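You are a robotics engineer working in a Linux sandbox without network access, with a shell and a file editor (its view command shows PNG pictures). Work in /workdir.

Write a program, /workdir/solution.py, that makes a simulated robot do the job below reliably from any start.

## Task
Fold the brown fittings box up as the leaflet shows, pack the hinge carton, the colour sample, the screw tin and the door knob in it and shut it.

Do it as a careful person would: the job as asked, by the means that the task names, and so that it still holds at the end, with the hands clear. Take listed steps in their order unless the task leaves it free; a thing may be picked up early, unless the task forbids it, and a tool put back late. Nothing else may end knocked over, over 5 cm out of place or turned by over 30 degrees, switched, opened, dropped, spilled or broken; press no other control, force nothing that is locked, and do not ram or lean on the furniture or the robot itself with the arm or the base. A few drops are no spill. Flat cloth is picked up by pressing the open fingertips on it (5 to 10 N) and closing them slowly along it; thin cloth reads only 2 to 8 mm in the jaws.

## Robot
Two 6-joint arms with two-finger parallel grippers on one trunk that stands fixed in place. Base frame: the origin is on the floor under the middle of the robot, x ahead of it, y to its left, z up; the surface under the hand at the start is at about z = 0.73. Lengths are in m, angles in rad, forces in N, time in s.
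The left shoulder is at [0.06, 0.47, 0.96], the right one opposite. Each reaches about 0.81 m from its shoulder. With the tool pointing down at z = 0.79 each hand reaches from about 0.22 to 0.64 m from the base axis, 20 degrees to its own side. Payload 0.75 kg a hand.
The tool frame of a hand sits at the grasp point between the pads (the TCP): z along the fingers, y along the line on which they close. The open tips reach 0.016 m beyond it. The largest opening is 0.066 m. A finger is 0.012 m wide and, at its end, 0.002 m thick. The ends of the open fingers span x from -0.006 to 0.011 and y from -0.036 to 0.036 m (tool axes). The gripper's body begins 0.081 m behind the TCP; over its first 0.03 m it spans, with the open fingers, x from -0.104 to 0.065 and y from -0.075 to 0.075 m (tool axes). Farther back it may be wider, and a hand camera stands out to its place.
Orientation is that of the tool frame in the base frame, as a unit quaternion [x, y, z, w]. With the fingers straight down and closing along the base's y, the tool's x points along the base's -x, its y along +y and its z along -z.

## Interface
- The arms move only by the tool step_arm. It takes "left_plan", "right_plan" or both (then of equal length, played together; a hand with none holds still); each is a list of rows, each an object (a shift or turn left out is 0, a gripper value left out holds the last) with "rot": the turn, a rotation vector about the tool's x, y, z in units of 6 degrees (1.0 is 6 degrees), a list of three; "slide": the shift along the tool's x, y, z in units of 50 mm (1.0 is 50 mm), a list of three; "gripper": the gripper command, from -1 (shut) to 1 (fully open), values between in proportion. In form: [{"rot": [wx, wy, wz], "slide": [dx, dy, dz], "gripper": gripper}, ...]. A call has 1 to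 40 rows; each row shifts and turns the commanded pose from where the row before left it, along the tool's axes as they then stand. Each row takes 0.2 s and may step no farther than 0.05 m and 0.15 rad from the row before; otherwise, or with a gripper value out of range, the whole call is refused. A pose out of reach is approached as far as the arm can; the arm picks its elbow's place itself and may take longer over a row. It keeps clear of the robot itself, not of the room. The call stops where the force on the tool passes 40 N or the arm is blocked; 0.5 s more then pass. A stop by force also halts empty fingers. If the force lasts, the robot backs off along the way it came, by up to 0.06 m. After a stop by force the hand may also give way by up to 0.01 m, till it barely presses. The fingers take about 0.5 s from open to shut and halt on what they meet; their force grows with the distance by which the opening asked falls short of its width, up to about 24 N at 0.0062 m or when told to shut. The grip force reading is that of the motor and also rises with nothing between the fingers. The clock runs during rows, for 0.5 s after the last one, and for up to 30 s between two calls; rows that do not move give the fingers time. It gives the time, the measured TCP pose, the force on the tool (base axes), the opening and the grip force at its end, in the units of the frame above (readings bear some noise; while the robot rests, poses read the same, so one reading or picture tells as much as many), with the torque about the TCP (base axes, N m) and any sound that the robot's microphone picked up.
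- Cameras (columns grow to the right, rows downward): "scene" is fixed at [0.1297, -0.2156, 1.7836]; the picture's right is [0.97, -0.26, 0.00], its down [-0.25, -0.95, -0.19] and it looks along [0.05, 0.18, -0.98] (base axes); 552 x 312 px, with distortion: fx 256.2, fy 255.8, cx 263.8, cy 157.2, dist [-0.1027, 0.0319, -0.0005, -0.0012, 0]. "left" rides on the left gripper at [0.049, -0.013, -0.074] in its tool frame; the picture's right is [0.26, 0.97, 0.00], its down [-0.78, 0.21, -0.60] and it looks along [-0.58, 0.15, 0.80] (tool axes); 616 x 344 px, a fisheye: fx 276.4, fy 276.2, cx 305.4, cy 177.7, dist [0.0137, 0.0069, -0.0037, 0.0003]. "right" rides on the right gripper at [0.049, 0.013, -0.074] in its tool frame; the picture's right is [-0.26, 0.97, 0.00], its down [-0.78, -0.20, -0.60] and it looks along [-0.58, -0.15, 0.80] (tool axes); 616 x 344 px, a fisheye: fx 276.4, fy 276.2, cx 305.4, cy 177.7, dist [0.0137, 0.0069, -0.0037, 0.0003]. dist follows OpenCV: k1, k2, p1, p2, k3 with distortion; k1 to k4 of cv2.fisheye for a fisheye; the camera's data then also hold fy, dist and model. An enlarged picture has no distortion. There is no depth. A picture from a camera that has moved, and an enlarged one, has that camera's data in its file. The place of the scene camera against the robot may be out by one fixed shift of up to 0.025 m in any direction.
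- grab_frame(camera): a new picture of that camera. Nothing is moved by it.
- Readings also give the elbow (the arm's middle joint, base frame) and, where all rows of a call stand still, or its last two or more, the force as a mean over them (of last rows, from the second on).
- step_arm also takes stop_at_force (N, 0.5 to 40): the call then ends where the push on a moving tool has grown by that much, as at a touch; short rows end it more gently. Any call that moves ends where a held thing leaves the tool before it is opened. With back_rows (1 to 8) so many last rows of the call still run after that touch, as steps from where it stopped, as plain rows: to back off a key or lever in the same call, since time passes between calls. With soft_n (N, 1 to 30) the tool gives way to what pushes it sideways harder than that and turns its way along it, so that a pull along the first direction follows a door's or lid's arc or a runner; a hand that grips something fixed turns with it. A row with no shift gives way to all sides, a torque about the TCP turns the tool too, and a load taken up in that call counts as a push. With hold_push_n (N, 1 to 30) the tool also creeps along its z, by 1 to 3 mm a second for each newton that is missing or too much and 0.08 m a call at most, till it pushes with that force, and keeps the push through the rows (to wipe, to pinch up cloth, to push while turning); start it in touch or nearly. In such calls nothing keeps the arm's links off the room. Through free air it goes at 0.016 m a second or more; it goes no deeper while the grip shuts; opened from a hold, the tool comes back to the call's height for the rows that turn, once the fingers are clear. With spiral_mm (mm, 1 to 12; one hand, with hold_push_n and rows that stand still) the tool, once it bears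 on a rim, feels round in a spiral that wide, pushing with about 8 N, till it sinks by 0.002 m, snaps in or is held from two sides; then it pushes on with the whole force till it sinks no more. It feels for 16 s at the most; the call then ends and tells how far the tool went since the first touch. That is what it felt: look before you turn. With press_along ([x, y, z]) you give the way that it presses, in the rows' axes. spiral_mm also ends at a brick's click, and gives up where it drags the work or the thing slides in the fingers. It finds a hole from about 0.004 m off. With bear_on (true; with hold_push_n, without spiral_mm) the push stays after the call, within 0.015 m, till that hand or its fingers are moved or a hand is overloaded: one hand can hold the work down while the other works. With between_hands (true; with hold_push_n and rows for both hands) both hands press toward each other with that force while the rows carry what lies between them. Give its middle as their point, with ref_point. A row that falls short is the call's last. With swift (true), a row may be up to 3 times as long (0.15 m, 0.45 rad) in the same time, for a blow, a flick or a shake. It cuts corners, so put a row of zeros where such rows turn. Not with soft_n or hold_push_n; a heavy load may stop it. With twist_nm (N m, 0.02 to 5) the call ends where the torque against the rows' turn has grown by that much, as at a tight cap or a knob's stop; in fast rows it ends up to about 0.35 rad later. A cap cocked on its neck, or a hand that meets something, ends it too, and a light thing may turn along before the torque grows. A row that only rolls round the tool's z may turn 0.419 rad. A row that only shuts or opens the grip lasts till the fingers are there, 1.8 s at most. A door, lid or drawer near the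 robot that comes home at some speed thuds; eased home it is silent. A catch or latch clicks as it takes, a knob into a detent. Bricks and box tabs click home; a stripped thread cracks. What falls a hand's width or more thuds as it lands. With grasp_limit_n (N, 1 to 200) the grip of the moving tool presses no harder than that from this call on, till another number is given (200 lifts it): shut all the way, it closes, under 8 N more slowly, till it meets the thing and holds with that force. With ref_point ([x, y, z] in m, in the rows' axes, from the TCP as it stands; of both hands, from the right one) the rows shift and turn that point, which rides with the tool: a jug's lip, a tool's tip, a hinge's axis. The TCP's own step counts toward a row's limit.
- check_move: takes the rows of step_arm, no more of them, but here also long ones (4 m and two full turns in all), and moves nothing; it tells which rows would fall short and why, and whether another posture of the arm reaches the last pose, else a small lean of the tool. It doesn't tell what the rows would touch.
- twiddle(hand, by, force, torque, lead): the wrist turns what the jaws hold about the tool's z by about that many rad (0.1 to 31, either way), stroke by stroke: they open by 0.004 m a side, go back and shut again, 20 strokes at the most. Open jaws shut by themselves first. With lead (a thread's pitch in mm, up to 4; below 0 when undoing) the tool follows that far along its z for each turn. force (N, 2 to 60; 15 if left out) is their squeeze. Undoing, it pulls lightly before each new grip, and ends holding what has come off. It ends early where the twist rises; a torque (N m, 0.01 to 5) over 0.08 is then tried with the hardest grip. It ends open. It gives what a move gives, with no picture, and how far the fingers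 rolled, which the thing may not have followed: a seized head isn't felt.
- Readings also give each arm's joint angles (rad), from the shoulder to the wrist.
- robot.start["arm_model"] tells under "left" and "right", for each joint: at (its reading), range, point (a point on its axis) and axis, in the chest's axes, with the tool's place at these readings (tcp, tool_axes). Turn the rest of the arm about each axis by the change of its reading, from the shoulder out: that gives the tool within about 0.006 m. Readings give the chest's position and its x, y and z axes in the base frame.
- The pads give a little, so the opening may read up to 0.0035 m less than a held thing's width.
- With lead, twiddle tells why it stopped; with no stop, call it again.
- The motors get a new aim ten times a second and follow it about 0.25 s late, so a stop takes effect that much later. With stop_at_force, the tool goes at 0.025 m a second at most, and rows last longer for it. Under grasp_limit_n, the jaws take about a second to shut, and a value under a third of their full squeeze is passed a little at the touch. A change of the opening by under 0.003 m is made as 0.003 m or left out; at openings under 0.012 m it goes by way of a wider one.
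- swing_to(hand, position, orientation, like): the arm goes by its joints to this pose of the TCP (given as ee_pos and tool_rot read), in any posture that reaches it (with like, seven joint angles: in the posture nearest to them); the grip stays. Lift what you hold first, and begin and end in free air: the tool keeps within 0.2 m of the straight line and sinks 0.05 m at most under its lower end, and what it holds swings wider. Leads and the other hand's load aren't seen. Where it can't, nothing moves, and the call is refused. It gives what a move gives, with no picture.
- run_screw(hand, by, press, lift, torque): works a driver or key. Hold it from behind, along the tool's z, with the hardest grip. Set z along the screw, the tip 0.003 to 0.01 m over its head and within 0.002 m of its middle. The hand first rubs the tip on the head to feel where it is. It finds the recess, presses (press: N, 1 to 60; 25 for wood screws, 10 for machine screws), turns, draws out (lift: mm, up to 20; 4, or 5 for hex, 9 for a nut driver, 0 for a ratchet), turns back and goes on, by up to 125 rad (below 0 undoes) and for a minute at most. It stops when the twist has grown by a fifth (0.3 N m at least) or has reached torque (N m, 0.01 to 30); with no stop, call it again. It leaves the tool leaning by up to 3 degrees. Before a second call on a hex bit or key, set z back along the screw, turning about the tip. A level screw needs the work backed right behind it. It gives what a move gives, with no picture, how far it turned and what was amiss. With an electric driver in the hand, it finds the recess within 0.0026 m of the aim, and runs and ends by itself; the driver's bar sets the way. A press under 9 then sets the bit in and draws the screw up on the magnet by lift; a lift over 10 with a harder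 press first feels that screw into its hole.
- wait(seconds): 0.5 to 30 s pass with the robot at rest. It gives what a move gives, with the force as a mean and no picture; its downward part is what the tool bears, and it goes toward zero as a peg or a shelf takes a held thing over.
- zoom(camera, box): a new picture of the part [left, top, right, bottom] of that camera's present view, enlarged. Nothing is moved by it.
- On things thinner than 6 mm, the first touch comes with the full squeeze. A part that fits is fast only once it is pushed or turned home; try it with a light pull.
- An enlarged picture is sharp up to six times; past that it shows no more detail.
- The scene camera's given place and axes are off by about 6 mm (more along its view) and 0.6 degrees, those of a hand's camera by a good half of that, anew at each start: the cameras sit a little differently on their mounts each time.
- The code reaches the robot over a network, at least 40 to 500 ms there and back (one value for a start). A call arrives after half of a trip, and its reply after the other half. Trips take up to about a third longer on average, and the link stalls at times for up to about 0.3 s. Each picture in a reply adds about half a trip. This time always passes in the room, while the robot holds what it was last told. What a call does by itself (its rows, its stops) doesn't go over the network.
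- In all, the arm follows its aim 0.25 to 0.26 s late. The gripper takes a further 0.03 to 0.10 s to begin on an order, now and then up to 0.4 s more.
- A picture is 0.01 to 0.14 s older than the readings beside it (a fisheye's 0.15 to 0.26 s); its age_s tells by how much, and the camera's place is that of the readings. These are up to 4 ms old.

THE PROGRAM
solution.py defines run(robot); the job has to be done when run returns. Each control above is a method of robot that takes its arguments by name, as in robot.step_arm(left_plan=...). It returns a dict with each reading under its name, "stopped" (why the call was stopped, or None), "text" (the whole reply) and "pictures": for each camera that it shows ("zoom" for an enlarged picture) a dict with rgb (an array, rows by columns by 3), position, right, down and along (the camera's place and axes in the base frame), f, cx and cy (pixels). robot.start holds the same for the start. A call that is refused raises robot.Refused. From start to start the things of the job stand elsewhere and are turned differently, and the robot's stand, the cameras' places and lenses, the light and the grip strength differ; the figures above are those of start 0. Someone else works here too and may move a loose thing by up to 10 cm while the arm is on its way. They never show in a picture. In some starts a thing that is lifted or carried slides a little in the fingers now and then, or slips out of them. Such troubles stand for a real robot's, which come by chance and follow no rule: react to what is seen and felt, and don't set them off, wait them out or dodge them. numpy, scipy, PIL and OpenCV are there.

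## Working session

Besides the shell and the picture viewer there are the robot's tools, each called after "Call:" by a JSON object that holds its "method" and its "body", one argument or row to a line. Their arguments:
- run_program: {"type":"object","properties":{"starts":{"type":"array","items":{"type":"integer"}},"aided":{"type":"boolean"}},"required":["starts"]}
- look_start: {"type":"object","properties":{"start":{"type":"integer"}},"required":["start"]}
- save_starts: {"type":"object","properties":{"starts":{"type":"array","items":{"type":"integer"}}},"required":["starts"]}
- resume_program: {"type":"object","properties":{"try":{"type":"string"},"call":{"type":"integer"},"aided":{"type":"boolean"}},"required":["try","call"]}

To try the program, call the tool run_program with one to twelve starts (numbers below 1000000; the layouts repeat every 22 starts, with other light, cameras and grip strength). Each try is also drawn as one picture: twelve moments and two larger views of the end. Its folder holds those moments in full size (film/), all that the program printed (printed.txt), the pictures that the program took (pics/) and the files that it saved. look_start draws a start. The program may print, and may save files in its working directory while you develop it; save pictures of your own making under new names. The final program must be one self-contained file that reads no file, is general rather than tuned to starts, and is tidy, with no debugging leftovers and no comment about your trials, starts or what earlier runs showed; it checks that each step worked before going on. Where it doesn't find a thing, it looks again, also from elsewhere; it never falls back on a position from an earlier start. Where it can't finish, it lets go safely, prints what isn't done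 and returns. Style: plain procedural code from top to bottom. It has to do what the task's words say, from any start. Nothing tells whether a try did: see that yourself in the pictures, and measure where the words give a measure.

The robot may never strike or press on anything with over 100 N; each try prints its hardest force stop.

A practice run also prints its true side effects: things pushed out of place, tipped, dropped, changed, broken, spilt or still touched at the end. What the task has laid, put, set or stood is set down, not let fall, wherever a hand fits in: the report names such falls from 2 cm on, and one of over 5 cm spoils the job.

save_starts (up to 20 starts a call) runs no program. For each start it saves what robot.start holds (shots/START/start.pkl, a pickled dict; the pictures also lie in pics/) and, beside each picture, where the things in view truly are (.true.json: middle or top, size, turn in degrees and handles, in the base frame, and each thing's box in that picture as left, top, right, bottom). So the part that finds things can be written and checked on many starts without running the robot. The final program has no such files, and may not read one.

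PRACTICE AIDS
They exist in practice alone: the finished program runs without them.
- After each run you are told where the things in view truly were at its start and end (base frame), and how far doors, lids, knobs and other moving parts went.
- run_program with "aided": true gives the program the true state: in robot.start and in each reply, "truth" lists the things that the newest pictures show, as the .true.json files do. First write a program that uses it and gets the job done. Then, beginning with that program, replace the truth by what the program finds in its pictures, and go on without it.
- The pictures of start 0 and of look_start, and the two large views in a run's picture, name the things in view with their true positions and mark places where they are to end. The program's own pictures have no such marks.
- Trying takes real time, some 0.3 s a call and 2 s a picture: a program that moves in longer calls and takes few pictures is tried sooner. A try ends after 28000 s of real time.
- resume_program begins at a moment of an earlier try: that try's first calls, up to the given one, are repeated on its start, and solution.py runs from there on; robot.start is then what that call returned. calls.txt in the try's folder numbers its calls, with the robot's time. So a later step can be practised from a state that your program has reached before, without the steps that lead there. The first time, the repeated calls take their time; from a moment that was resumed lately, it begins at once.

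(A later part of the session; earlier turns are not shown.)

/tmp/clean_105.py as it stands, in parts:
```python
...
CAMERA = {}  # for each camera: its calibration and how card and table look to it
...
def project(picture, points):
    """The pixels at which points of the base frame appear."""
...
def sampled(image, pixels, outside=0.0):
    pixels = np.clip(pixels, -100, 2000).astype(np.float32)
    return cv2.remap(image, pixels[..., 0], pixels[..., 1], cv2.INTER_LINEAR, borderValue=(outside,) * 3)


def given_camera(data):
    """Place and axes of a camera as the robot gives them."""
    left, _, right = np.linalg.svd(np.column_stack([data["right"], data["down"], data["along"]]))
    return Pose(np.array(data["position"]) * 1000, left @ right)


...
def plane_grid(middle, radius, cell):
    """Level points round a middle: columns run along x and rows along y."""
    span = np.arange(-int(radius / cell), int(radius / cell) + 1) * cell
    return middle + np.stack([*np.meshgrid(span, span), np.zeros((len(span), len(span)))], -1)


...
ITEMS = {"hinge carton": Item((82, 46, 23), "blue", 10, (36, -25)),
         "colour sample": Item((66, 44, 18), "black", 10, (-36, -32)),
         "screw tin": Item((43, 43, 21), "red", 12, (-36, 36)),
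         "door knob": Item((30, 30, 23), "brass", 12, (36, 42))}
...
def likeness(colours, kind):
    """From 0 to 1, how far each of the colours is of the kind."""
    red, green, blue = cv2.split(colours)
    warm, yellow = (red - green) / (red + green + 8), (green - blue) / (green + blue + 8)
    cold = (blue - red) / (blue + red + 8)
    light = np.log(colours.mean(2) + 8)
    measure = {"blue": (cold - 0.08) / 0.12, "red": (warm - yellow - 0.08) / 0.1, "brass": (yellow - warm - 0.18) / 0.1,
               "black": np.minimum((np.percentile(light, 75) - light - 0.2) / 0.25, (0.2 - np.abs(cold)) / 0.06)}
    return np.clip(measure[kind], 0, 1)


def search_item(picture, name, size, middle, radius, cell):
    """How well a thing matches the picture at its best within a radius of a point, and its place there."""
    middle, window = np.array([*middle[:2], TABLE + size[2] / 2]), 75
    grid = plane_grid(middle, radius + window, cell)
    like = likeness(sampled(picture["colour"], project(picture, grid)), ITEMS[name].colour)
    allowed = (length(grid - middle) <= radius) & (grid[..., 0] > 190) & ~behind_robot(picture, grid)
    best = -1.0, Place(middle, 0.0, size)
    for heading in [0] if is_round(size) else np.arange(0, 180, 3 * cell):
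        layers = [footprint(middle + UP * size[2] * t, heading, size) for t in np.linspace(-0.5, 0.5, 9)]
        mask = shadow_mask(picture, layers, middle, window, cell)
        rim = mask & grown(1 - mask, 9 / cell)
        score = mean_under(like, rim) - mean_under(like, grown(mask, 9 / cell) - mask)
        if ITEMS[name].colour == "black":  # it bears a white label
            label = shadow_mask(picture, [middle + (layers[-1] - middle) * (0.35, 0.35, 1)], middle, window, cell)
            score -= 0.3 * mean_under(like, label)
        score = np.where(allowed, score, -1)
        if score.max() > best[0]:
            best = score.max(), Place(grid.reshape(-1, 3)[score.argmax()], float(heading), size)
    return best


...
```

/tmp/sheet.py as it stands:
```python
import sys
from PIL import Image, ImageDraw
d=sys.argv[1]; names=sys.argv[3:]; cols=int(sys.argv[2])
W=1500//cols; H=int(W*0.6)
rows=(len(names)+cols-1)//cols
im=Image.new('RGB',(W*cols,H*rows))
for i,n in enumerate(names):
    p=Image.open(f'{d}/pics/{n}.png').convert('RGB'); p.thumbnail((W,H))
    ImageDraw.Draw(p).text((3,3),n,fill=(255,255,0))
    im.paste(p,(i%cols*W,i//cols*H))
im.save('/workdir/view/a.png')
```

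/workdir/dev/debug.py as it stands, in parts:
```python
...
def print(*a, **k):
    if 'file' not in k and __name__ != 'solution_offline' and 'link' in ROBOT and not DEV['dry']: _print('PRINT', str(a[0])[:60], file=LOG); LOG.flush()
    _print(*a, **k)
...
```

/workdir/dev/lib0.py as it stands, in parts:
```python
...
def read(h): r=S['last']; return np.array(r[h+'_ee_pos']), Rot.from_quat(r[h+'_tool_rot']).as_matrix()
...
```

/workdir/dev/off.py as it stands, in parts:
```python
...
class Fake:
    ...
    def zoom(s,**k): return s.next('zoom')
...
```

View /workdir/view/a.png

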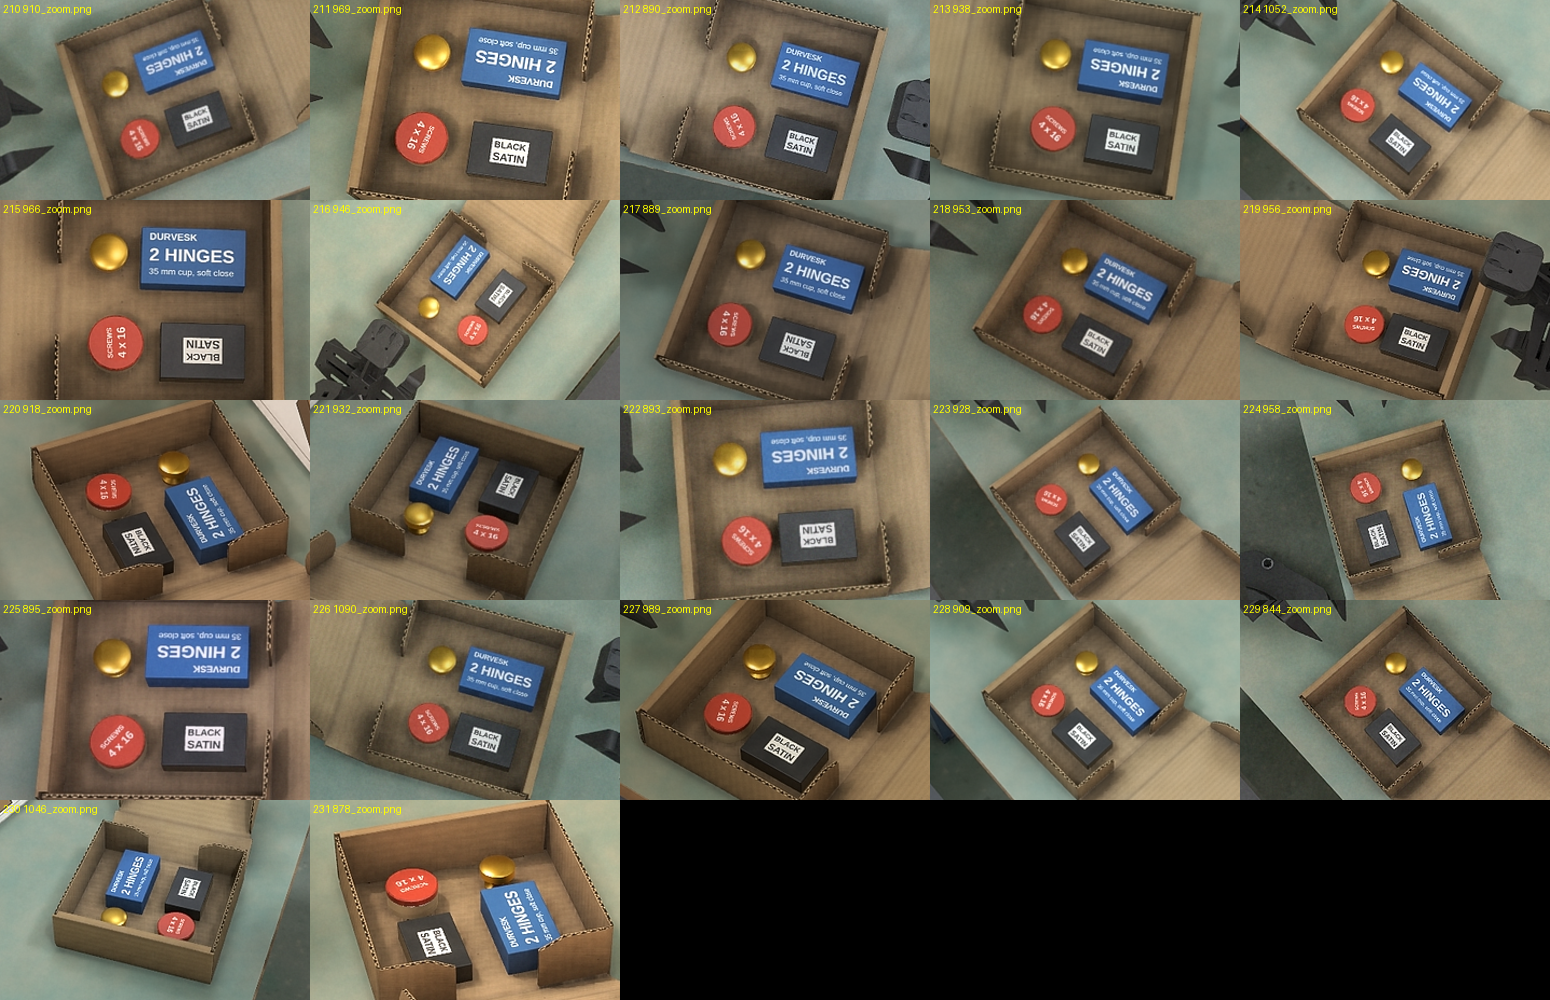

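```bash
cd /workdir && sed -n 525,640p solution.py; cat runs/106_start226/pics/879_right.json; for s in 223 230; do ls runs/106_start$s/pics | grep png | sort -n | tr '\n' ' '; echo; done; grep -n -i "left the\|stopped" runs/106_start223/calls.txt runs/106_start230/calls.txt | head
```

```text
# ---------------------------------------------------------------- pictures

def project(picture, points):
    """The pixels at which points of the base frame appear."""
    x, y, z = np.moveaxis((points - picture["position"]) @ picture["axes"], -1, 0)
    k = picture["dist"]
    if picture["model"] == "fisheye":
        radius = np.hypot(x, y) + 1e-9
        t = np.arctan2(radius, z)
        scale = t * (1 + k[0] * t ** 2 + k[1] * t ** 4 + k[2] * t ** 6 + k[3] * t ** 8) / radius
        scale = np.where(t < 1.15, scale, 1e3)
    else:
        squared = (x * x + y * y) / (z * z)
        scale = (1 + k[0] * squared + k[1] * squared ** 2 + k[4] * squared ** 3) / z
    return np.stack([picture["cx"] + picture["f"] * x * scale, picture["cy"] + picture["fy"] * y * scale], -1)


def sampled(image, pixels, outside=0.0):
    pixels = np.clip(pixels, -100, 2000).astype(np.float32)
    return cv2.remap(image, pixels[..., 0], pixels[..., 1], cv2.INTER_LINEAR, borderValue=(outside,) * 3)


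def given_camera(data):
    """Place and axes of a camera as the robot gives them."""
    left, _, right = np.linalg.svd(np.column_stack([data["right"], data["down"], data["along"]]))
    return Pose(np.array(data["position"]) * 1000, left @ right)


def hand_camera(hand, q, offsets, mount):
    tool = forward(hand, q + offsets)
    return Pose(tool.p + tool.R @ mount.p, tool.R @ mount.R)


def arm_spheres(hand, q, width, fingers_only=False):
    """Centres and radii of spheres that cover an arm."""
    axes, (start, _, elbow, wrist, _, _), tool = links(hand, q)
    bend = start + turn(axes[1], -np.degrees(ELBOW_BEND)) @ (elbow - start)
    parts = [(0, sign * (width / 2 + y), z, radius) for sign in (1, -1) for y, z, radius in (
        (2, 10, 7), (5, -2, 12), (9, -18, 18), (15, -40, 27), (28, -62, 30))]
    spheres = []
    if not fingers_only:
        spheres += [(*centre, 65) for centre in (start - 70 * UP, *np.linspace(start, bend, 6), elbow)]
        spheres += [(*centre, 45) for centre in np.linspace(elbow, wrist, 9)]
        parts += [(0, 0, -160, 50), (0, -40, -95, 50), (0, 40, -95, 50), (-85, 0, -115, 45), (50, 0, -85, 42)]
    return np.array(spheres + [(*(tool.p + tool.R @ part[:3]), part[3]) for part in parts])


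def behind_robot(picture, points):
    """Which of the points the arms or their stand hide from the camera."""
    eye = picture["position"]
    ray, centres = unit(points - eye), picture["spheres"][:, :3] - eye
    along = ray @ centres.T
    arms = np.any((dot(centres, centres) - along ** 2 < picture["spheres"][:, 3] ** 2) & (along > 0), axis=-1)
    return arms | (eye[0] < STAND[0]) & (np.cross(STAND - eye, ray)[..., 1] > 0)


def as_picture(camera, data):
    """A picture with its calibrated camera, and with how brown and how light each pixel is."""
    colour = cv2.GaussianBlur(data["rgb"].astype(np.float32), (0, 0), 0.8)
    red, green, blue = cv2.split(colour)
    spheres = [arm_spheres(hand, joints(hand) + ARM[hand]["offsets"], opening(hand), hand == camera) for hand in HANDS]
    picture = {"camera": camera, "colour": colour, "spheres": np.vstack(spheres),
               "brown": (red - green) / (red + green + 8) + 0.4 * (green - blue) / (green + blue + 8),
               "light": np.log(colour.mean(2) + 8), "model": data.get("model"), "dist": data.get("dist", np.zeros(5)),
               "f": data["f"], "fy": data.get("fy", data["f"]), "cx": data["cx"], "cy": data["cy"]}
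    picture["dark"] = (picture["light"] < np.percentile(picture["light"], 80) - 0.7).astype(np.float32)
    if camera == "scene":
        given, error = given_camera(data), CAMERA[camera]["error"]
        picture.update(position=given.p + error[:3], axes=rotation(error[3:]) @ given.R)
    else:
        place = hand_camera(camera, joints(camera), ARM[camera]["offsets"], CAMERA[camera]["mount"])
        picture.update(position=place.p, axes=place.R, joints=joints(camera))
    return picture


def take(camera):
    return as_picture(camera, call("grab_frame", camera=camera)["pictures"][camera])


def zoom_on(points, margin):
    """The part of the scene camera's view that holds the points, enlarged."""
    scene = as_picture("scene", ROBOT["link"].start["pictures"]["scene"])
    pixels = project(scene, np.vstack([points + margin * level(heading) for heading in range(0, 360, 45)]))
    size = np.array(scene["light"].shape[::-1])
    extent = size * min(1, max(np.ptp(pixels, axis=0) / size))
    corner = np.clip((pixels.min(0) + pixels.max(0) - extent) / 2, 0, size - extent)
    reply = call("zoom", camera="scene", box=[*corner.tolist(), *(corner + extent).tolist()])
    return as_picture("scene", reply["pictures"]["zoom"])


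def plane_grid(middle, radius, cell):
    """Level points round a middle: columns run along x and rows along y."""
    span = np.arange(-int(radius / cell), int(radius / cell) + 1) * cell
    return middle + np.stack([*np.meshgrid(span, span), np.zeros((len(span), len(span)))], -1)


def shadow_mask(picture, polygons, middle, radius, cell):
    """What the polygons cover of the plane grid, as the camera sees them."""
    eye, half = picture["position"], int(radius / cell)
    mask = np.zeros((2 * half + 1, 2 * half + 1), np.uint8)
    for polygon in polygons:
        cast = eye + (polygon - eye) * ((middle[2] - eye[2]) / (polygon[:, 2:] - eye[2]))
        cv2.fillPoly(mask, [np.round(((cast - middle)[:, :2] / cell + half) * 16).astype(np.int32)], 1, shift=4)
    return mask


def grown(mask, cells):
    return cv2.dilate(mask, cv2.getStructuringElement(cv2.MORPH_ELLIPSE, (2 * int(cells) + 1,) * 2))


def mean_under(image, mask):
    """The mean of the image under the mask, for every place of the mask's middle."""
    return cv2.filter2D(image, -1, mask.astype(np.float32) / mask.sum(), borderType=cv2.BORDER_CONSTANT)


# ---------------------------------------------------------------- following the box
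{"position": [0.3361, -0.1185, 0.9375], "right": [-0.9533, 0.3021, -0.0054], "down": [0.2356, 0.7544, 0.6127], "along": [0.1892, 0.5827, -0.7903], "f": 276.4, "cx": 305.4, "cy": 177.7, "fy": 276.2, "dist": [0.0137, 0.0069, -0.0037, 0.0003], "model": "fisheye", "age_s": 0.22}000_left.png 000_right.png 000_scene.png 003_zoom.png 004_zoom.png 008_left.png 009_right.png 013_left.png 014_right.png 018_left.png 019_right.png 023_left.png 024_right.png 028_left.png 029_right.png 033_left.png 034_right.png 037_left.png 038_right.png 043_left.png 044_right.png 048_zoom.png 051_zoom.png 052_zoom.png 056_zoom.png 059_left.png 063_left.png 066_left.png 097_left.png 103_zoom.png 104_left.png 105_right.png 120_zoom.png 123_left.png 124_right.png 128_zoom.png 129_left.png 130_right.png 151_zoom.png 152_left.png 186_zoom.png 189_left.png 190_right.png 193_zoom.png 197_left.png 198_right.png 201_zoom.png 202_left.png 203_right.png 217_zoom.png 221_left.png 222_right.png 225_zoom.png 226_left.png 227_right.png 252_zoom.png 253_left.png 283_zoom.png 286_left.png 287_right.png 291_zoom.png 292_left.png 293_right.png 317_zoom.png 320_left.png 321_right.png 325_zoom.png 326_left.png 327_right.png 348_zoom.png 351_left.png 352_right.png 356_zoom.png 357_left.png 358_right.png 383_zoom.png 386_left.png 387_right.png 391_zoom.png 392_left.png 393_right.png 414_zoom.png 417_left.png 418_right.png 421_zoom.png 422_left.png 423_right.png 449_zoom.png 452_left.png 453_right.png 456_zoom.png 457_left.png 458_right.png 479_zoom.png 482_left.png 483_right.png 486_zoom.png 487_left.png 488_right.png 514_zoom.png 517_left.png 518_right.png 522_zoom.png 523_left.png 524_right.png 533_zoom.png 536_left.png 537_right.png 540_zoom.png 541_left.png 542_right.png 567_zoom.png 571_left.png 572_right.png 575_zoom.png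 576_left.png 577_right.png 588_zoom.png 589_right.png 602_zoom.png 603_right.png 616_zoom.png 619_left.png 620_right.png 623_zoom.png 624_left.png 625_right.png 634_zoom.png 635_right.png 648_zoom.png 649_right.png 666_zoom.png 669_left.png 670_right.png 673_zoom.png 674_left.png 675_right.png 698_zoom.png 701_left.png 702_right.png 705_right.png 708_right.png 734_right.png 739_zoom.png 742_left.png 743_right.png 746_right.png 749_right.png 770_zoom.png 773_right.png 779_right.png 782_right.png 805_right.png 810_zoom.png 813_left.png 814_right.png 817_left.png 820_left.png 846_left.png 851_zoom.png 854_left.png 855_right.png 858_left.png 861_left.png 891_left.png 896_zoom.png 899_left.png 900_right.png 903_zoom.png 904_left.png 905_right.png 920_zoom.png 923_left.png 924_right.png 928_zoom.png 929_left.png 930_right.png 941_zoom.png 942_left.png 943_right.png 967_zoom.png 970_left.png 971_right.png 
000_left.png 000_right.png 000_scene.png 004_zoom.png 005_zoom.png 009_left.png 010_right.png 014_left.png 015_right.png 019_left.png 020_right.png 024_left.png 025_right.png 029_left.png 030_right.png 034_left.png 035_right.png 039_left.png 040_right.png 044_left.png 045_right.png 049_zoom.png 052_zoom.png 053_zoom.png 057_zoom.png 061_left.png 064_left.png 068_left.png 098_left.png 104_zoom.png 107_left.png 111_left.png 114_left.png 143_left.png 148_zoom.png 149_left.png 151_right.png 165_zoom.png 169_left.png 170_right.png 173_zoom.png 175_left.png 176_right.png 201_zoom.png 202_left.png 237_zoom.png 241_left.png 242_right.png 245_zoom.png 248_left.png 249_right.png 253_zoom.png 254_left.png 255_right.png 279_zoom.png 280_left.png 312_zoom.png 315_left.png 316_right.png 320_zoom.png 321_left.png 322_right.png 343_zoom.png 346_left.png 347_right.png 351_zoom.png 352_left.png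 353_right.png 376_zoom.png 379_left.png 380_right.png 383_zoom.png 384_left.png 385_right.png 409_zoom.png 412_left.png 413_right.png 416_zoom.png 417_left.png 418_right.png 432_zoom.png 435_left.png 436_right.png 439_zoom.png 440_left.png 441_right.png 463_zoom.png 466_left.png 467_right.png 470_zoom.png 471_left.png 472_right.png 499_zoom.png 502_left.png 503_right.png 507_zoom.png 508_left.png 509_right.png 530_zoom.png 533_left.png 534_right.png 537_zoom.png 538_left.png 539_right.png 565_zoom.png 568_left.png 569_right.png 572_zoom.png 573_left.png 574_right.png 588_zoom.png 591_left.png 592_right.png 595_zoom.png 596_left.png 597_right.png 617_zoom.png 620_left.png 621_right.png 624_zoom.png 625_left.png 626_right.png 651_zoom.png 654_left.png 655_right.png 658_zoom.png 659_left.png 660_right.png 672_zoom.png 673_right.png 685_zoom.png 686_right.png 701_zoom.png 704_left.png 705_right.png 708_zoom.png 709_left.png 710_right.png 719_zoom.png 720_right.png 733_zoom.png 734_right.png 749_zoom.png 752_left.png 753_right.png 756_zoom.png 757_left.png 758_right.png 781_zoom.png 784_left.png 785_right.png 788_zoom.png 791_right.png 794_right.png 797_zoom.png 800_right.png 803_right.png 806_right.png 830_right.png 835_right.png 838_right.png 861_zoom.png 864_right.png 870_right.png 873_right.png 904_right.png 909_zoom.png 912_left.png 913_right.png 918_right.png 922_right.png 953_right.png 958_zoom.png 961_left.png 962_right.png 965_left.png 968_left.png 994_left.png 999_zoom.png 1002_left.png 1003_right.png 1006_left.png 1009_left.png 1040_left.png 1046_zoom.png 1049_left.png 1050_right.png 1053_zoom.png 1054_left.png 1055_right.png 1066_zoom.png 1067_left.png 1068_right.png 1095_zoom.png 1098_left.png 1099_right.png 
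```

```bash
cd /workdir && python3 /tmp/sheet.py runs/106_start223 4 749_right 770_zoom 773_right 805_right && cp view/a.png view/b.png && python3 /tmp/sheet.py runs/106_start230 4 838_right 861_zoom 864_right 904_right && python3 -c "
from PIL import Image
a=Image.open('view/b.png');b=Image.open('view/a.png');c=Image.new('RGB',(a.width,a.height*2));c.paste(a,(0,0));c.paste(b,(0,a.height));c.save('view/a.png')"
cat > /tmp/marg.py <<'E'
import sys,glob,os,json,numpy as np,cv2,importlib.util
from PIL import Image
def load(path):
    sp=importlib.util.spec_from_file_location('s',path);S=importlib.util.module_from_spec(sp);sp.loader.exec_module(S);return S
def pic(S,p):
    d=json.load(open(p[:-4]+'.json')); rgb=np.asarray(Image.open(p).convert('RGB'))
    colour=cv2.GaussianBlur(rgb.astype(np.float32),(0,0),0.8)
    g=S.given_camera(d)
    return dict(colour=colour,spheres=np.array([[0,0,-5000,1.]]),model=d.get('model'),dist=d.get('dist',np.zeros(5)),f=d['f'],fy=d.get('fy',d['f']),cx=d['cx'],cy=d['cy'],position=g.p,axes=g.R)
def score(S,P,name,middle,radius):
    size=S.ITEMS[name].size
    rough=S.search_item(P,name,size,middle,radius,3)[1]
    return S.search_item(P,name,size,rough.centre,12,1)
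def cases(runs):
    for d in sorted(sum([glob.glob(f'/workdir/runs/{r}_start*') for r in runs],[])):
        ps=sorted(glob.glob(d+'/pics/*.png'),key=lambda p:int(os.path.basename(p).split('_')[0]))
        names=[os.path.basename(p)[:-4] for p in ps]
        # pictures of the right hand after setting down in the box, and the scene picture that follows
        out=[]
        for i,p in enumerate(ps[:-1]):
            j=json.load(open(p[:-4]+'.json'))
            if names[i].endswith('right') and int(names[i].split('_')[0])>600 and names[i+1].endswith('zoom') and names[i-1].endswith('right') and abs(j['position'][1])<0.16 and j['position'][0]<0.40 and j['position'][2]<0.97:
                out.append((p,ps[i+1]))
        if out: yield d,out[-1]
if __name__=='__main__':
    S=load(sys.argv[1])
    for d,(h,z) in cases(sys.argv[2:]):
        r=[score(S,pic(S,p),'colour sample',np.array([356,-10,730.]),70) for p in (h,z)]
        print(d[-3:],os.path.basename(h),[(round(float(s),2),np.round(pl.centre[:2]).tolist(),pl.heading) for s,pl in r])
E
python3 /tmp/marg.py /tmp/clean_105.py 100 105 106
```

```text
205 741_right.png [(0.85, [353.0, 10.0], 96.0), (0.79, [363.0, 25.0], 96.0)]
210 827_right.png [(0.8, [364.0, 28.0], 93.0), (0.81, [361.0, 29.0], 93.0)]
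211 871_right.png [(0.8, [355.0, 13.0], 90.0), (0.86, [355.0, 28.0], 93.0)]
212 784_right.png [(0.43, [364.0, -78.0], 93.0), (0.39, [369.0, -83.0], 87.0)]
213 840_right.png [(0.19, [357.0, -45.0], 90.0), (0.19, [341.0, -40.0], 87.0)]
214 954_right.png [(0.82, [349.0, 15.0], 90.0), (0.82, [337.0, 21.0], 93.0)]
215 862_right.png [(0.51, [356.0, -69.0], 87.0), (0.82, [350.0, -65.0], 84.0)]
216 782_right.png [(0.8, [361.0, 27.0], 87.0), (0.78, [369.0, 3.0], 90.0)]
217 801_right.png [(0.8, [357.0, 8.0], 93.0), (0.82, [336.0, 11.0], 93.0)]
218 850_right.png [(0.91, [369.0, 11.0], 99.0), (0.82, [370.0, 17.0], 96.0)]
219 864_right.png [(0.82, [360.0, -71.0], 90.0), (0.73, [375.0, -87.0], 87.0)]
220 825_right.png [(0.76, [355.0, 10.0], 90.0), (0.52, [343.0, 32.0], 90.0)]
221 836_right.png [(0.91, [359.0, -54.0], 90.0), (0.59, [355.0, -60.0], 90.0)]
222 791_right.png [(0.73, [351.0, 29.0], 90.0), (0.84, [367.0, 37.0], 96.0)]
223 805_right.png [(0.73, [351.0, 32.0], 87.0), (0.84, [377.0, 31.0], 93.0)]
224 868_right.png [(0.8, [373.0, 0.0], 96.0), (0.78, [378.0, 3.0], 93.0)]
225 795_right.png [(0.64, [353.0, -2.0], 87.0), (0.71, [340.0, 20.0], 90.0)]
226 989_right.png [(0.39, [356.0, -63.0], 93.0), (0.59, [372.0, -77.0], 87.0)]
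227 892_right.png [(0.76, [350.0, 21.0], 93.0), (0.45, [352.0, 24.0], 90.0)]
228 806_right.png [(0.7, [357.0, 1.0], 102.0), (0.71, [357.0, -4.0], 93.0)]
229 756_right.png [(0.8, [352.0, 4.0], 87.0), (0.87, [366.0, 21.0], 90.0)]
230 953_right.png [(0.75, [354.0, 30.0], 87.0), (0.56, [352.0, 39.0], 84.0)]
231 743_right.png [(0.78, [363.0, 16.0], 93.0), (0.5, [348.0, -1.0], 87.0)]
```

View /workdir/view/a.png

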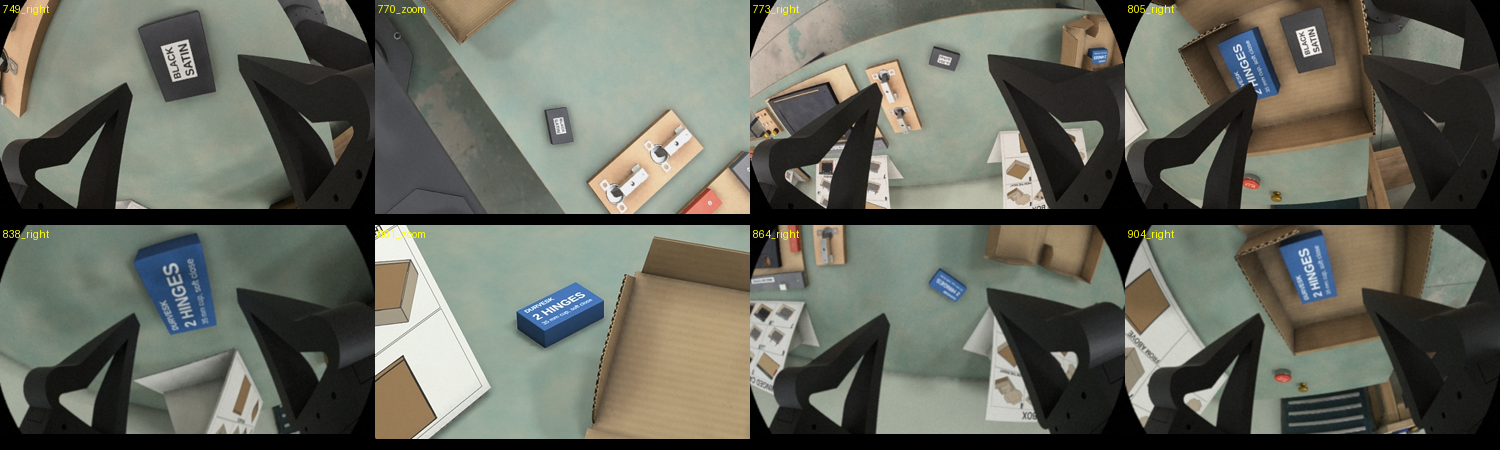

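```bash
cd /workdir && grep -n "def likeness" -A9 src/*.py | head -12 && python3 - <<'E'
s=open('/tmp/clean_105.py').read()
old='''    light = np.log(colours.mean(2) + 8)
    measure = {"blue": (cold - 0.08) / 0.12, "red": (warm - yellow - 0.08) / 0.1, "brass": (yellow - warm - 0.18) / 0.1,
               "black": np.minimum((np.percentile(light, 75) - light - 0.2) / 0.25, (0.2 - np.abs(cold)) / 0.06)}
'''
new='''    light = np.log(colours.mean(2) + 8)
    darker, greyer = np.percentile(light, 75) - light, np.maximum(0, np.median(np.abs(cold)) - np.abs(cold))
    measure = {"blue": (cold - 0.08) / 0.12, "red": (warm - yellow - 0.08) / 0.1, "brass": (yellow - warm - 0.18) / 0.1,
               "black": np.minimum((darker + greyer - 0.2) / 0.25, (0.2 - np.abs(cold)) / 0.06)}
'''
assert old in s
open('/tmp/try_a.py','w').write(s.replace(old,new))
E
cat > /tmp/marg2.py <<'E'
import sys; sys.path.insert(0,'/tmp')
from marg import *
Ss=[load(p) for p in sys.argv[1].split(',')]
for d,(h,z) in cases(sys.argv[2:]):
    line=d[-3:]+' '+os.path.basename(h)
    for p in (h,z):
        r=[score(S,pic(S,p),'colour sample',np.array([356,-25,730.]),90) for S in Ss]
        line+='  | '+' '.join('%.2f'%s for s,_ in r)+' d=%s'%[round(float(np.linalg.norm(x[1].centre-r[0][1].centre))) for x in r[1:]]
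    print(line)
E
python3 /tmp/marg2.py /tmp/clean_105.py,/tmp/try_a.py 105 106
```

```text
src/4_survey.py:172:def likeness(colours, kind):
src/4_survey.py-173-    """From 0 to 1, how far each of the colours is of the kind."""
src/4_survey.py-174-    red, green, blue = cv2.split(colours)
src/4_survey.py-175-    warm, yellow = (red - green) / (red + green + 8), (green - blue) / (green + blue + 8)
src/4_survey.py-176-    cold = (blue - red) / (blue + red + 8)
src/4_survey.py-177-    light = np.log(colours.mean(2) + 8)
src/4_survey.py-178-    measure = {"blue": (cold - 0.08) / 0.12, "red": (warm - yellow - 0.08) / 0.1, "brass": (yellow - warm - 0.18) / 0.1,
src/4_survey.py-179-               "black": np.minimum((np.percentile(light, 75) - light - 0.2) / 0.25, (0.2 - np.abs(cold)) / 0.06)}
src/4_survey.py-180-    return np.clip(measure[kind], 0, 1)
src/4_survey.py-181-
210 827_right.png  | 0.80 0.84 d=[0]  | 0.81 0.81 d=[0]
211 871_right.png  | 0.80 0.94 d=[0]  | 0.86 0.85 d=[1]
212 784_right.png  | 0.43 0.50 d=[0]  | 0.39 0.39 d=[0]
213 840_right.png  | 0.87 0.87 d=[0]  | 0.59 0.59 d=[0]
214 954_right.png  | 0.82 0.89 d=[0]  | 0.82 0.83 d=[0]
215 862_right.png  | 0.51 0.74 d=[2]  | 0.82 0.81 d=[0]
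216 782_right.png  | 0.80 0.87 d=[0]  | 0.78 0.79 d=[2]
217 801_right.png  | 0.12 0.13 d=[1]  | 0.82 0.82 d=[1]
218 850_right.png  | 0.91 0.93 d=[0]  | 0.82 0.82 d=[0]
219 864_right.png  | 0.82 0.89 d=[0]  | 0.74 0.74 d=[2]
220 825_right.png  | 0.76 0.91 d=[0]  | 0.52 0.51 d=[0]
221 836_right.png  | 0.91 0.90 d=[1]  | 0.59 0.59 d=[0]
222 791_right.png  | 0.20 0.20 d=[0]  | 0.84 0.85 d=[0]
223 805_right.png  | 0.06 0.06 d=[0]  | 0.84 0.84 d=[1]
224 868_right.png  | 0.79 0.86 d=[1]  | 0.78 0.78 d=[1]
225 795_right.png  | 0.64 0.72 d=[0]  | 0.71 0.71 d=[2]
226 989_right.png  | 0.39 0.40 d=[0]  | 0.59 0.59 d=[0]
227 892_right.png  | 0.76 0.79 d=[1]  | 0.45 0.45 d=[0]
228 806_right.png  | 0.17 0.17 d=[1]  | 0.71 0.72 d=[1]
229 756_right.png  | 0.12 0.13 d=[0]  | 0.87 0.88 d=[0]
230 953_right.png  | 0.75 0.79 d=[0]  | 0.56 0.57 d=[1]
231 743_right.png  | 0.78 0.93 d=[0]  | 0.50 0.48 d=[0]
```

```bash
cd /workdir && cat > /tmp/m3.py <<'E'
import sys; sys.path.insert(0,'/tmp')
from marg import *
S=load('/tmp/clean_105.py')
tiles=[]
for p,c in [('runs/106_start226/pics/879_right.png',(356,-68)),('runs/105_start212/pics/784_right.png',(364,-78)),('runs/106_start227/pics/897_zoom.png',(352,24)),('runs/106_start231/pics/748_zoom.png',(348,-1))]:
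    if not os.path.exists(p):
        d,n=os.path.split(p); k=int(n.split('_')[0]); p=min(glob.glob(d+'/*zoom.png'),key=lambda q:abs(int(os.path.basename(q).split('_')[0])-k))
    P=pic(S,p); m=np.array([*c,739.]); g=S.plane_grid(m,87,1)
    col=S.sampled(P['colour'],S.project(P,g)); r,gg,b=cv2.split(col)
    cold=(b-r)/(b+r+8); light=np.log(col.mean(2)+8)
    dk=np.clip((np.percentile(light,75)-light-0.2)/0.25,0,1); ne=np.clip((0.2-np.abs(cold))/0.06,0,1)
    print(p,'p75',np.percentile(light,75).round(2),'row light',light[62,20:160:10].round(2),'cold',cold[62,20:160:10].round(2))
    row=[col]+[np.dstack([x*255]*3) for x in (dk,ne,np.minimum(dk,ne))]
    tiles.append(np.hstack(row))
Image.fromarray(np.uint8(np.vstack(tiles))).resize((1050,1050)).save('view/a.png')
E
python3 /tmp/m3.py
```

```text
runs/106_start226/pics/879_right.png p75 4.99 row light [4.33 3.78 4.1  4.36 4.32 4.49 4.44 4.38 4.36 4.38 4.67 4.42 4.87 5.12] cold [-0.18 -0.2  -0.18 -0.13 -0.07  0.08  0.07  0.08  0.07 -0.14 -0.13 -0.
  0.43  0.27]
runs/105_start212/pics/784_right.png p75 5.15 row light [4.98 4.12 4.33 4.44 4.51 4.71 4.65 4.61 4.58 4.45 4.81 4.85 4.34 5.  ] cold [-0.18 -0.21 -0.2  -0.16 -0.14  0.05  0.05  0.04  0.05  0.01 -0.15 -0.16
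  0.32  0.41]
runs/106_start227/pics/897_zoom.png p75 4.76 row light [4.82 4.19 4.46 4.55 4.2  3.48 4.04 4.04 3.98 3.97 4.69 4.6  4.05 4.67] cold [-0.06 -0.29 -0.31 -0.31 -0.24 -0.21 -0.06 -0.06 -0.06 -0.05 -0.25 -0.25
  0.29  0.39]
runs/106_start231/pics/751_zoom.png p75 5.09 row light [5.12 4.88 4.51 4.56 4.55 4.51 4.48 4.44 3.61 3.81 5.01 4.99 4.3  4.14] cold [-0.06 -0.13 -0.34 -0.35 -0.34 -0.36 -0.37 -0.37 -0.29 -0.3  -0.26 -0.26
  0.2   0.19]
```

View /workdir/view/a.png

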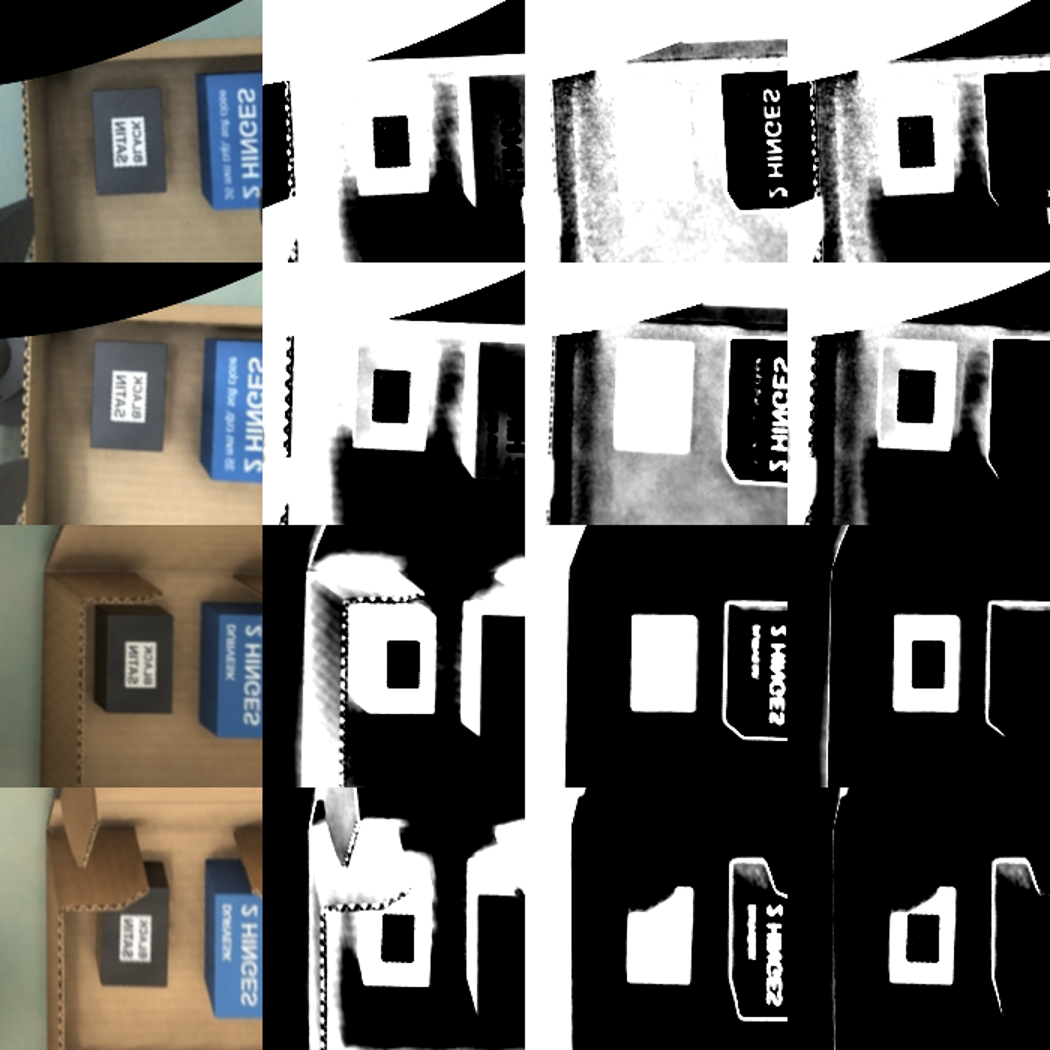

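```bash
cd /workdir && sed -n 828,843p solution.py; grep -n '"card"\|"table"\|learn_colours' solution.py; sed -n 920,933p solution.py; sed -n 960,995p solution.py
```

```text
    return found


def learn_colours(picture, box):
    """Notes how brown the flat blank and the table round it are to this camera."""
    grid = plane_grid(box["centre"], 380, 4)
    pixels = project(picture, grid)
    brown = sampled(picture["brown"], pixels)
    clear = (sampled(picture["dark"], pixels, 1) < 0.3) & ~behind_robot(picture, grid)
    mask = shadow_mask(picture, outlines(box), box["centre"], 380, 4)
    card, table = brown[clear & (mask > 0)], brown[clear & (grown(mask, 10) > mask)]
    if min(len(card), len(table)) < 100 or np.median(card) - np.median(table) < 0.06:
        raise RuntimeError("the flat box is not to be seen")
    CAMERA[picture["camera"]].update(card=np.median(card), table=np.median(table))


730:    card = (sampled(picture["brown"], pixels) - colours["table"]) / (colours["card"] - colours["table"])
831:def learn_colours(picture, box):
971:            learn_colours(picture, box)
986:        learn_colours(picture, box)
1277:    bare = (np.abs(brown - CAMERA[picture["camera"]]["table"]) < 0.08) & (light > 0) & ~behind_robot(picture, grid)


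def begin(robot):
    ROBOT.update(link=robot, reading=robot.start, clicks=0)
    CAMERA["scene"] = {"error": np.zeros(6)}
    BOX.clear()
    PLACES.clear()
    for hand in HANDS:
        ARM[hand] = {"offsets": np.zeros(6)}
        restart_from_here(hand, OPEN)
        tool, camera = actual(hand), given_camera(robot.start["pictures"][hand])
        CAMERA[hand] = {"mount": Pose(tool.R.T @ (camera.p - tool.p), tool.R.T @ camera.R)}


                                         *rotation_vector(picture["axes"] @ given.R.T)])


def find_blank():
    """Finds the flat blank with the scene camera."""
    for choice in (0, 1, 0):
        stand_aside(choice)
        box = {"centre": WORK_MIDDLE, "heading": 1.0, "angles": dict.fromkeys(NAMES[1:], 0.0)}
        box = search_box(zoom_on(WORK_MIDDLE + np.outer((1, -1), 330 * V), 260), box, 300, range(0, 360, 3))
        picture = zoom_on(np.vstack(outlines(box)), 45)
        try:
            learn_colours(picture, box)
        except RuntimeError:
            continue
        fit_model([picture], box, NAMES, {}, (20, 12, 8, 5, 3), (30, 30, 5), (10, 0.3))
        if matches([picture], box, NAMES):
            BOX.update(box)
            return align_scene_camera(picture)
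    raise RuntimeError("the flat box is not to be found")


def sighting(hand, first):
    """The hand camera's pose against the blank as its picture shows it, with a weighting. None if unclear."""
    picture, box = take(hand), dict(BOX)
    if first:
        box = search_box(picture, box, 70, range(-8, 9, 2))
        learn_colours(picture, box)
    information = fit_model([picture], box, NAMES, {}, (30, 20, 12, 8, 5, 3, 2), (0.01, 0.01, 0.01), (15, 3))
    if not matches([picture], box, NAMES):
        return None
    covariance = np.linalg.inv(information[3:, 3:]) + np.diag(np.repeat((0.5, 0.12), 3) ** 2)
    back = turn(UP, -box["heading"])
    return (hand, picture["joints"], Pose(back @ (picture["position"] - box["centre"]), back @ picture["axes"]),
            np.linalg.cholesky(np.linalg.inv(covariance)).T)
```

```bash
cd /workdir && python3 - <<'E'
s=open('/tmp/clean_105.py').read()
old='''    like = likeness(sampled(picture["colour"], project(picture, grid)), ITEMS[name].colour)
'''
new='''    pixels = project(picture, grid)
    like = likeness(sampled(picture["colour"], pixels), ITEMS[name].colour)
    if ITEMS[name].colour == "black":  # shaded card is as dark, but browner
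        like *= np.clip((CAMERA[picture["camera"]]["card"] - sampled(picture["brown"], pixels) - 0.02) / 0.04, 0, 1)
'''
assert old in s
open('/tmp/try_b.py','w').write(s.replace(old,new))
E
cat > /tmp/marg4.py <<'E'
import sys; sys.path.insert(0,'/tmp')
from marg import *
Ss=[load(p) for p in sys.argv[1].split(',')]
def full(S,p):
    P=pic(S,p); r,g,b=cv2.split(P['colour']); P['brown']=(r-g)/(r+g+8)+0.4*(g-b)/(g+b+8); P['camera']='right' if 'right' in p else 'scene'; return P
def num(p): return int(os.path.basename(p).split('_')[0])
def card(p):
    P=full(Ss[0],p); h,w=P['brown'].shape; sl=np.s_[h//8:h*5//8,w//4:w*3//4]
    b=P['brown'][sl][P['colour'][sl].mean(2)>70]; t=(np.percentile(b,3)+np.percentile(b,97))/2
    return float(np.median(b[b>t]))
for d,(h,z) in cases(sys.argv[2:]):
    rs=sorted(glob.glob(d+'/pics/*right.png'),key=num); zs=sorted(glob.glob(d+'/pics/*zoom.png'),key=num)
    cr,cs=card(rs[1]),card(zs[1])
    for S in Ss: S.CAMERA['right']={'card':cr}; S.CAMERA['scene']={'card':cs}
    line=d[-3:]+' card %.2f %.2f'%(cr,cs)
    Z=full(Ss[1],z); c=score(Ss[1],Z,'colour sample',np.array([356,-25,730.]),90)[1].centre
    k=rs.index(h)
    # the two pictures on the way down to the sample on the table
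    for p,m,rad in ((h,c,35),(z,c,35),(rs[k-1],None,50),(rs[k-2],None,50)):
        P=full(Ss[0],p)
        if m is None:
            ax=P['axes']; ray=ax@np.array([0.0,-0.33 if p==rs[k-1] else -0.42,1]); m=P['position']+ray*(740-P['position'][2])/ray[2]
        r=[score(S,P,'colour sample',m,rad) for S in Ss]
        line+='  | '+' '.join('%.2f'%s for s,_ in r)+' d=%s'%round(float(np.linalg.norm(r[1][1].centre-r[0][1].centre)))
    print(line)
E
python3 /tmp/marg4.py /tmp/clean_105.py,/tmp/try_b.py 105 106
```

```text
210 card 0.11 0.12  | 0.82 0.84 d=0  | 0.81 0.85 d=0  | 0.81 0.81 d=0  | 0.86 0.86 d=0
211 card 0.13 0.15  | 0.80 0.80 d=0  | 0.86 0.84 d=0  | 0.83 0.83 d=0  | 0.89 0.89 d=0
212 card 0.10 0.10  | 0.46 0.88 d=1  | 0.39 0.93 d=1  | 0.55 0.55 d=0  | 0.69 0.69 d=0
213 card 0.12 0.11  | 0.87 0.93 d=1  | 0.59 0.79 d=1  | 0.84 0.84 d=0  | 0.85 0.85 d=0
214 card 0.17 0.12  | 0.82 0.80 d=0  | 0.82 0.80 d=0  | 0.89 0.89 d=0  | 0.85 0.85 d=0
215 card 0.11 0.16  | 0.55 0.75 d=1  | 0.82 0.81 d=0  | 0.87 0.87 d=0  | 0.88 0.88 d=0
216 card 0.16 0.14  | 0.80 0.80 d=0  | 0.78 0.73 d=1  | 0.92 0.92 d=0  | 0.92 0.92 d=0
217 card 0.13 0.12  | 0.80 0.80 d=1  | 0.82 0.84 d=0  | 0.89 0.89 d=0  | 0.89 0.89 d=0
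218 card 0.15 0.14  | 0.91 0.90 d=0  | 0.82 0.76 d=0  | 0.77 0.77 d=0  | 0.76 0.76 d=0
219 card 0.14 0.15  | 0.84 0.86 d=0  | 0.74 0.71 d=0  | 0.71 0.71 d=0  | 0.71 0.71 d=0
220 card 0.14 0.17  | 0.76 0.80 d=0  | 0.52 0.51 d=0  | 0.67 0.67 d=0  | 0.65 0.65 d=0
221 card 0.13 0.12  | 0.91 0.91 d=0  | 0.59 0.60 d=1  | 0.85 0.85 d=0  | 0.82 0.82 d=0
222 card 0.09 0.11  | 0.73 0.88 d=0  | 0.84 0.82 d=1  | 0.84 0.84 d=0  | 0.88 0.88 d=0
223 card 0.13 0.12  | 0.71 0.74 d=1  | 0.84 0.79 d=2  | 0.76 0.76 d=0  | 0.83 0.83 d=0
224 card 0.11 0.11  | 0.80 0.90 d=1  | 0.78 0.84 d=2  | 0.82 0.82 d=0  | 0.84 0.84 d=0
225 card 0.11 0.12  | 0.64 0.81 d=1  | 0.71 0.69 d=2  | 0.84 0.84 d=0  | 0.86 0.86 d=0
226 card 0.08 0.10  | 0.39 0.92 d=3  | 0.59 0.81 d=1  | 0.37 0.81 d=3  | 0.39 0.92 d=3
227 card 0.16 0.16  | 0.76 0.75 d=0  | 0.45 0.45 d=0  | 0.79 0.79 d=0  | 0.75 0.75 d=0
228 card 0.11 0.11  | 0.71 0.80 d=1  | 0.71 0.72 d=1  | 0.89 0.89 d=0  | 0.88 0.88 d=0
229 card 0.12 0.13  | 0.80 0.79 d=0  | 0.87 0.83 d=1  | 0.76 0.76 d=0  | 0.83 0.83 d=0
230 card 0.12 0.11  | 0.75 0.89 d=0  | 0.56 0.61 d=5  | 0.87 0.87 d=0  | 0.89 0.89 d=0
231 card 0.12 0.17  | 0.75 0.77 d=0  | 0.50 0.50 d=0  | 0.85 0.85 d=0  | 0.89 0.89 d=0
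```

```bash
cd /workdir && python3 - <<'E'
p='src/4_survey.py'
s=open(p).read()
old='''    like = likeness(sampled(picture["colour"], project(picture, grid)), ITEMS[name].colour)
'''
new='''    pixels = project(picture, grid)
    like = likeness(sampled(picture["colour"], pixels), ITEMS[name].colour)
    if ITEMS[name].colour == "black":  # shaded card is as dark, but browner
        like *= np.clip((CAMERA[picture["camera"]]["card"] - sampled(picture["brown"], pixels) - 0.02) / 0.04, 0, 1)
'''
assert old in s
open(p,'w').write(s.replace(old,new))
E
cat src/[0-9]*.py > solution.py && cmp solution.py /tmp/try_b.py && cp solution.py /tmp/clean_107.py && awk 'length>120' solution.py | wc -l && sed -n '/^def calibrate/,/^# ----/p' solution.py
```

```text
0
def calibrate():
    """Learns from views of the flat blank how far the arms and cameras lie from where they are read."""
    mounts = {hand: CAMERA[hand]["mount"] for hand in HANDS}
    for _ in range(3):
        find_blank()
        box, sightings = dict(BOX), []
        for view in CALIBRATION_VIEWS:
            poses = {hand: calibration_pose(hand, *view) for hand in HANDS}
            poses = {hand: pose for hand, pose in poses.items() if awkwardness(hand, pose) < 1}
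            if poses:
                move({hand: route(hand, pose, 80) for hand, pose in poses.items()}, still=2)
                seen = [sighting(hand, all(s[0] != hand for s in sightings)) for hand in poses]
                sightings += filter(None, seen)
                adjust_arms(sightings, box, mounts)
        stand_aside()
        picture = zoom_on(np.vstack(outlines(box)), 45)
        if matches([picture], box, NAMES) and all(sum(s[0] == hand for s in sightings) >= 5 for hand in HANDS):
            ahead = turn(UP, BOX["heading"] - box["heading"])
            picture.update(position=BOX["centre"] + ahead @ (picture["position"] - box["centre"]),
                           axes=ahead @ picture["axes"])
            return align_scene_camera(picture)
    raise RuntimeError("the cameras and arms cannot be brought to agree")


# ---------------------------------------------------------------- finding the things to pack
```

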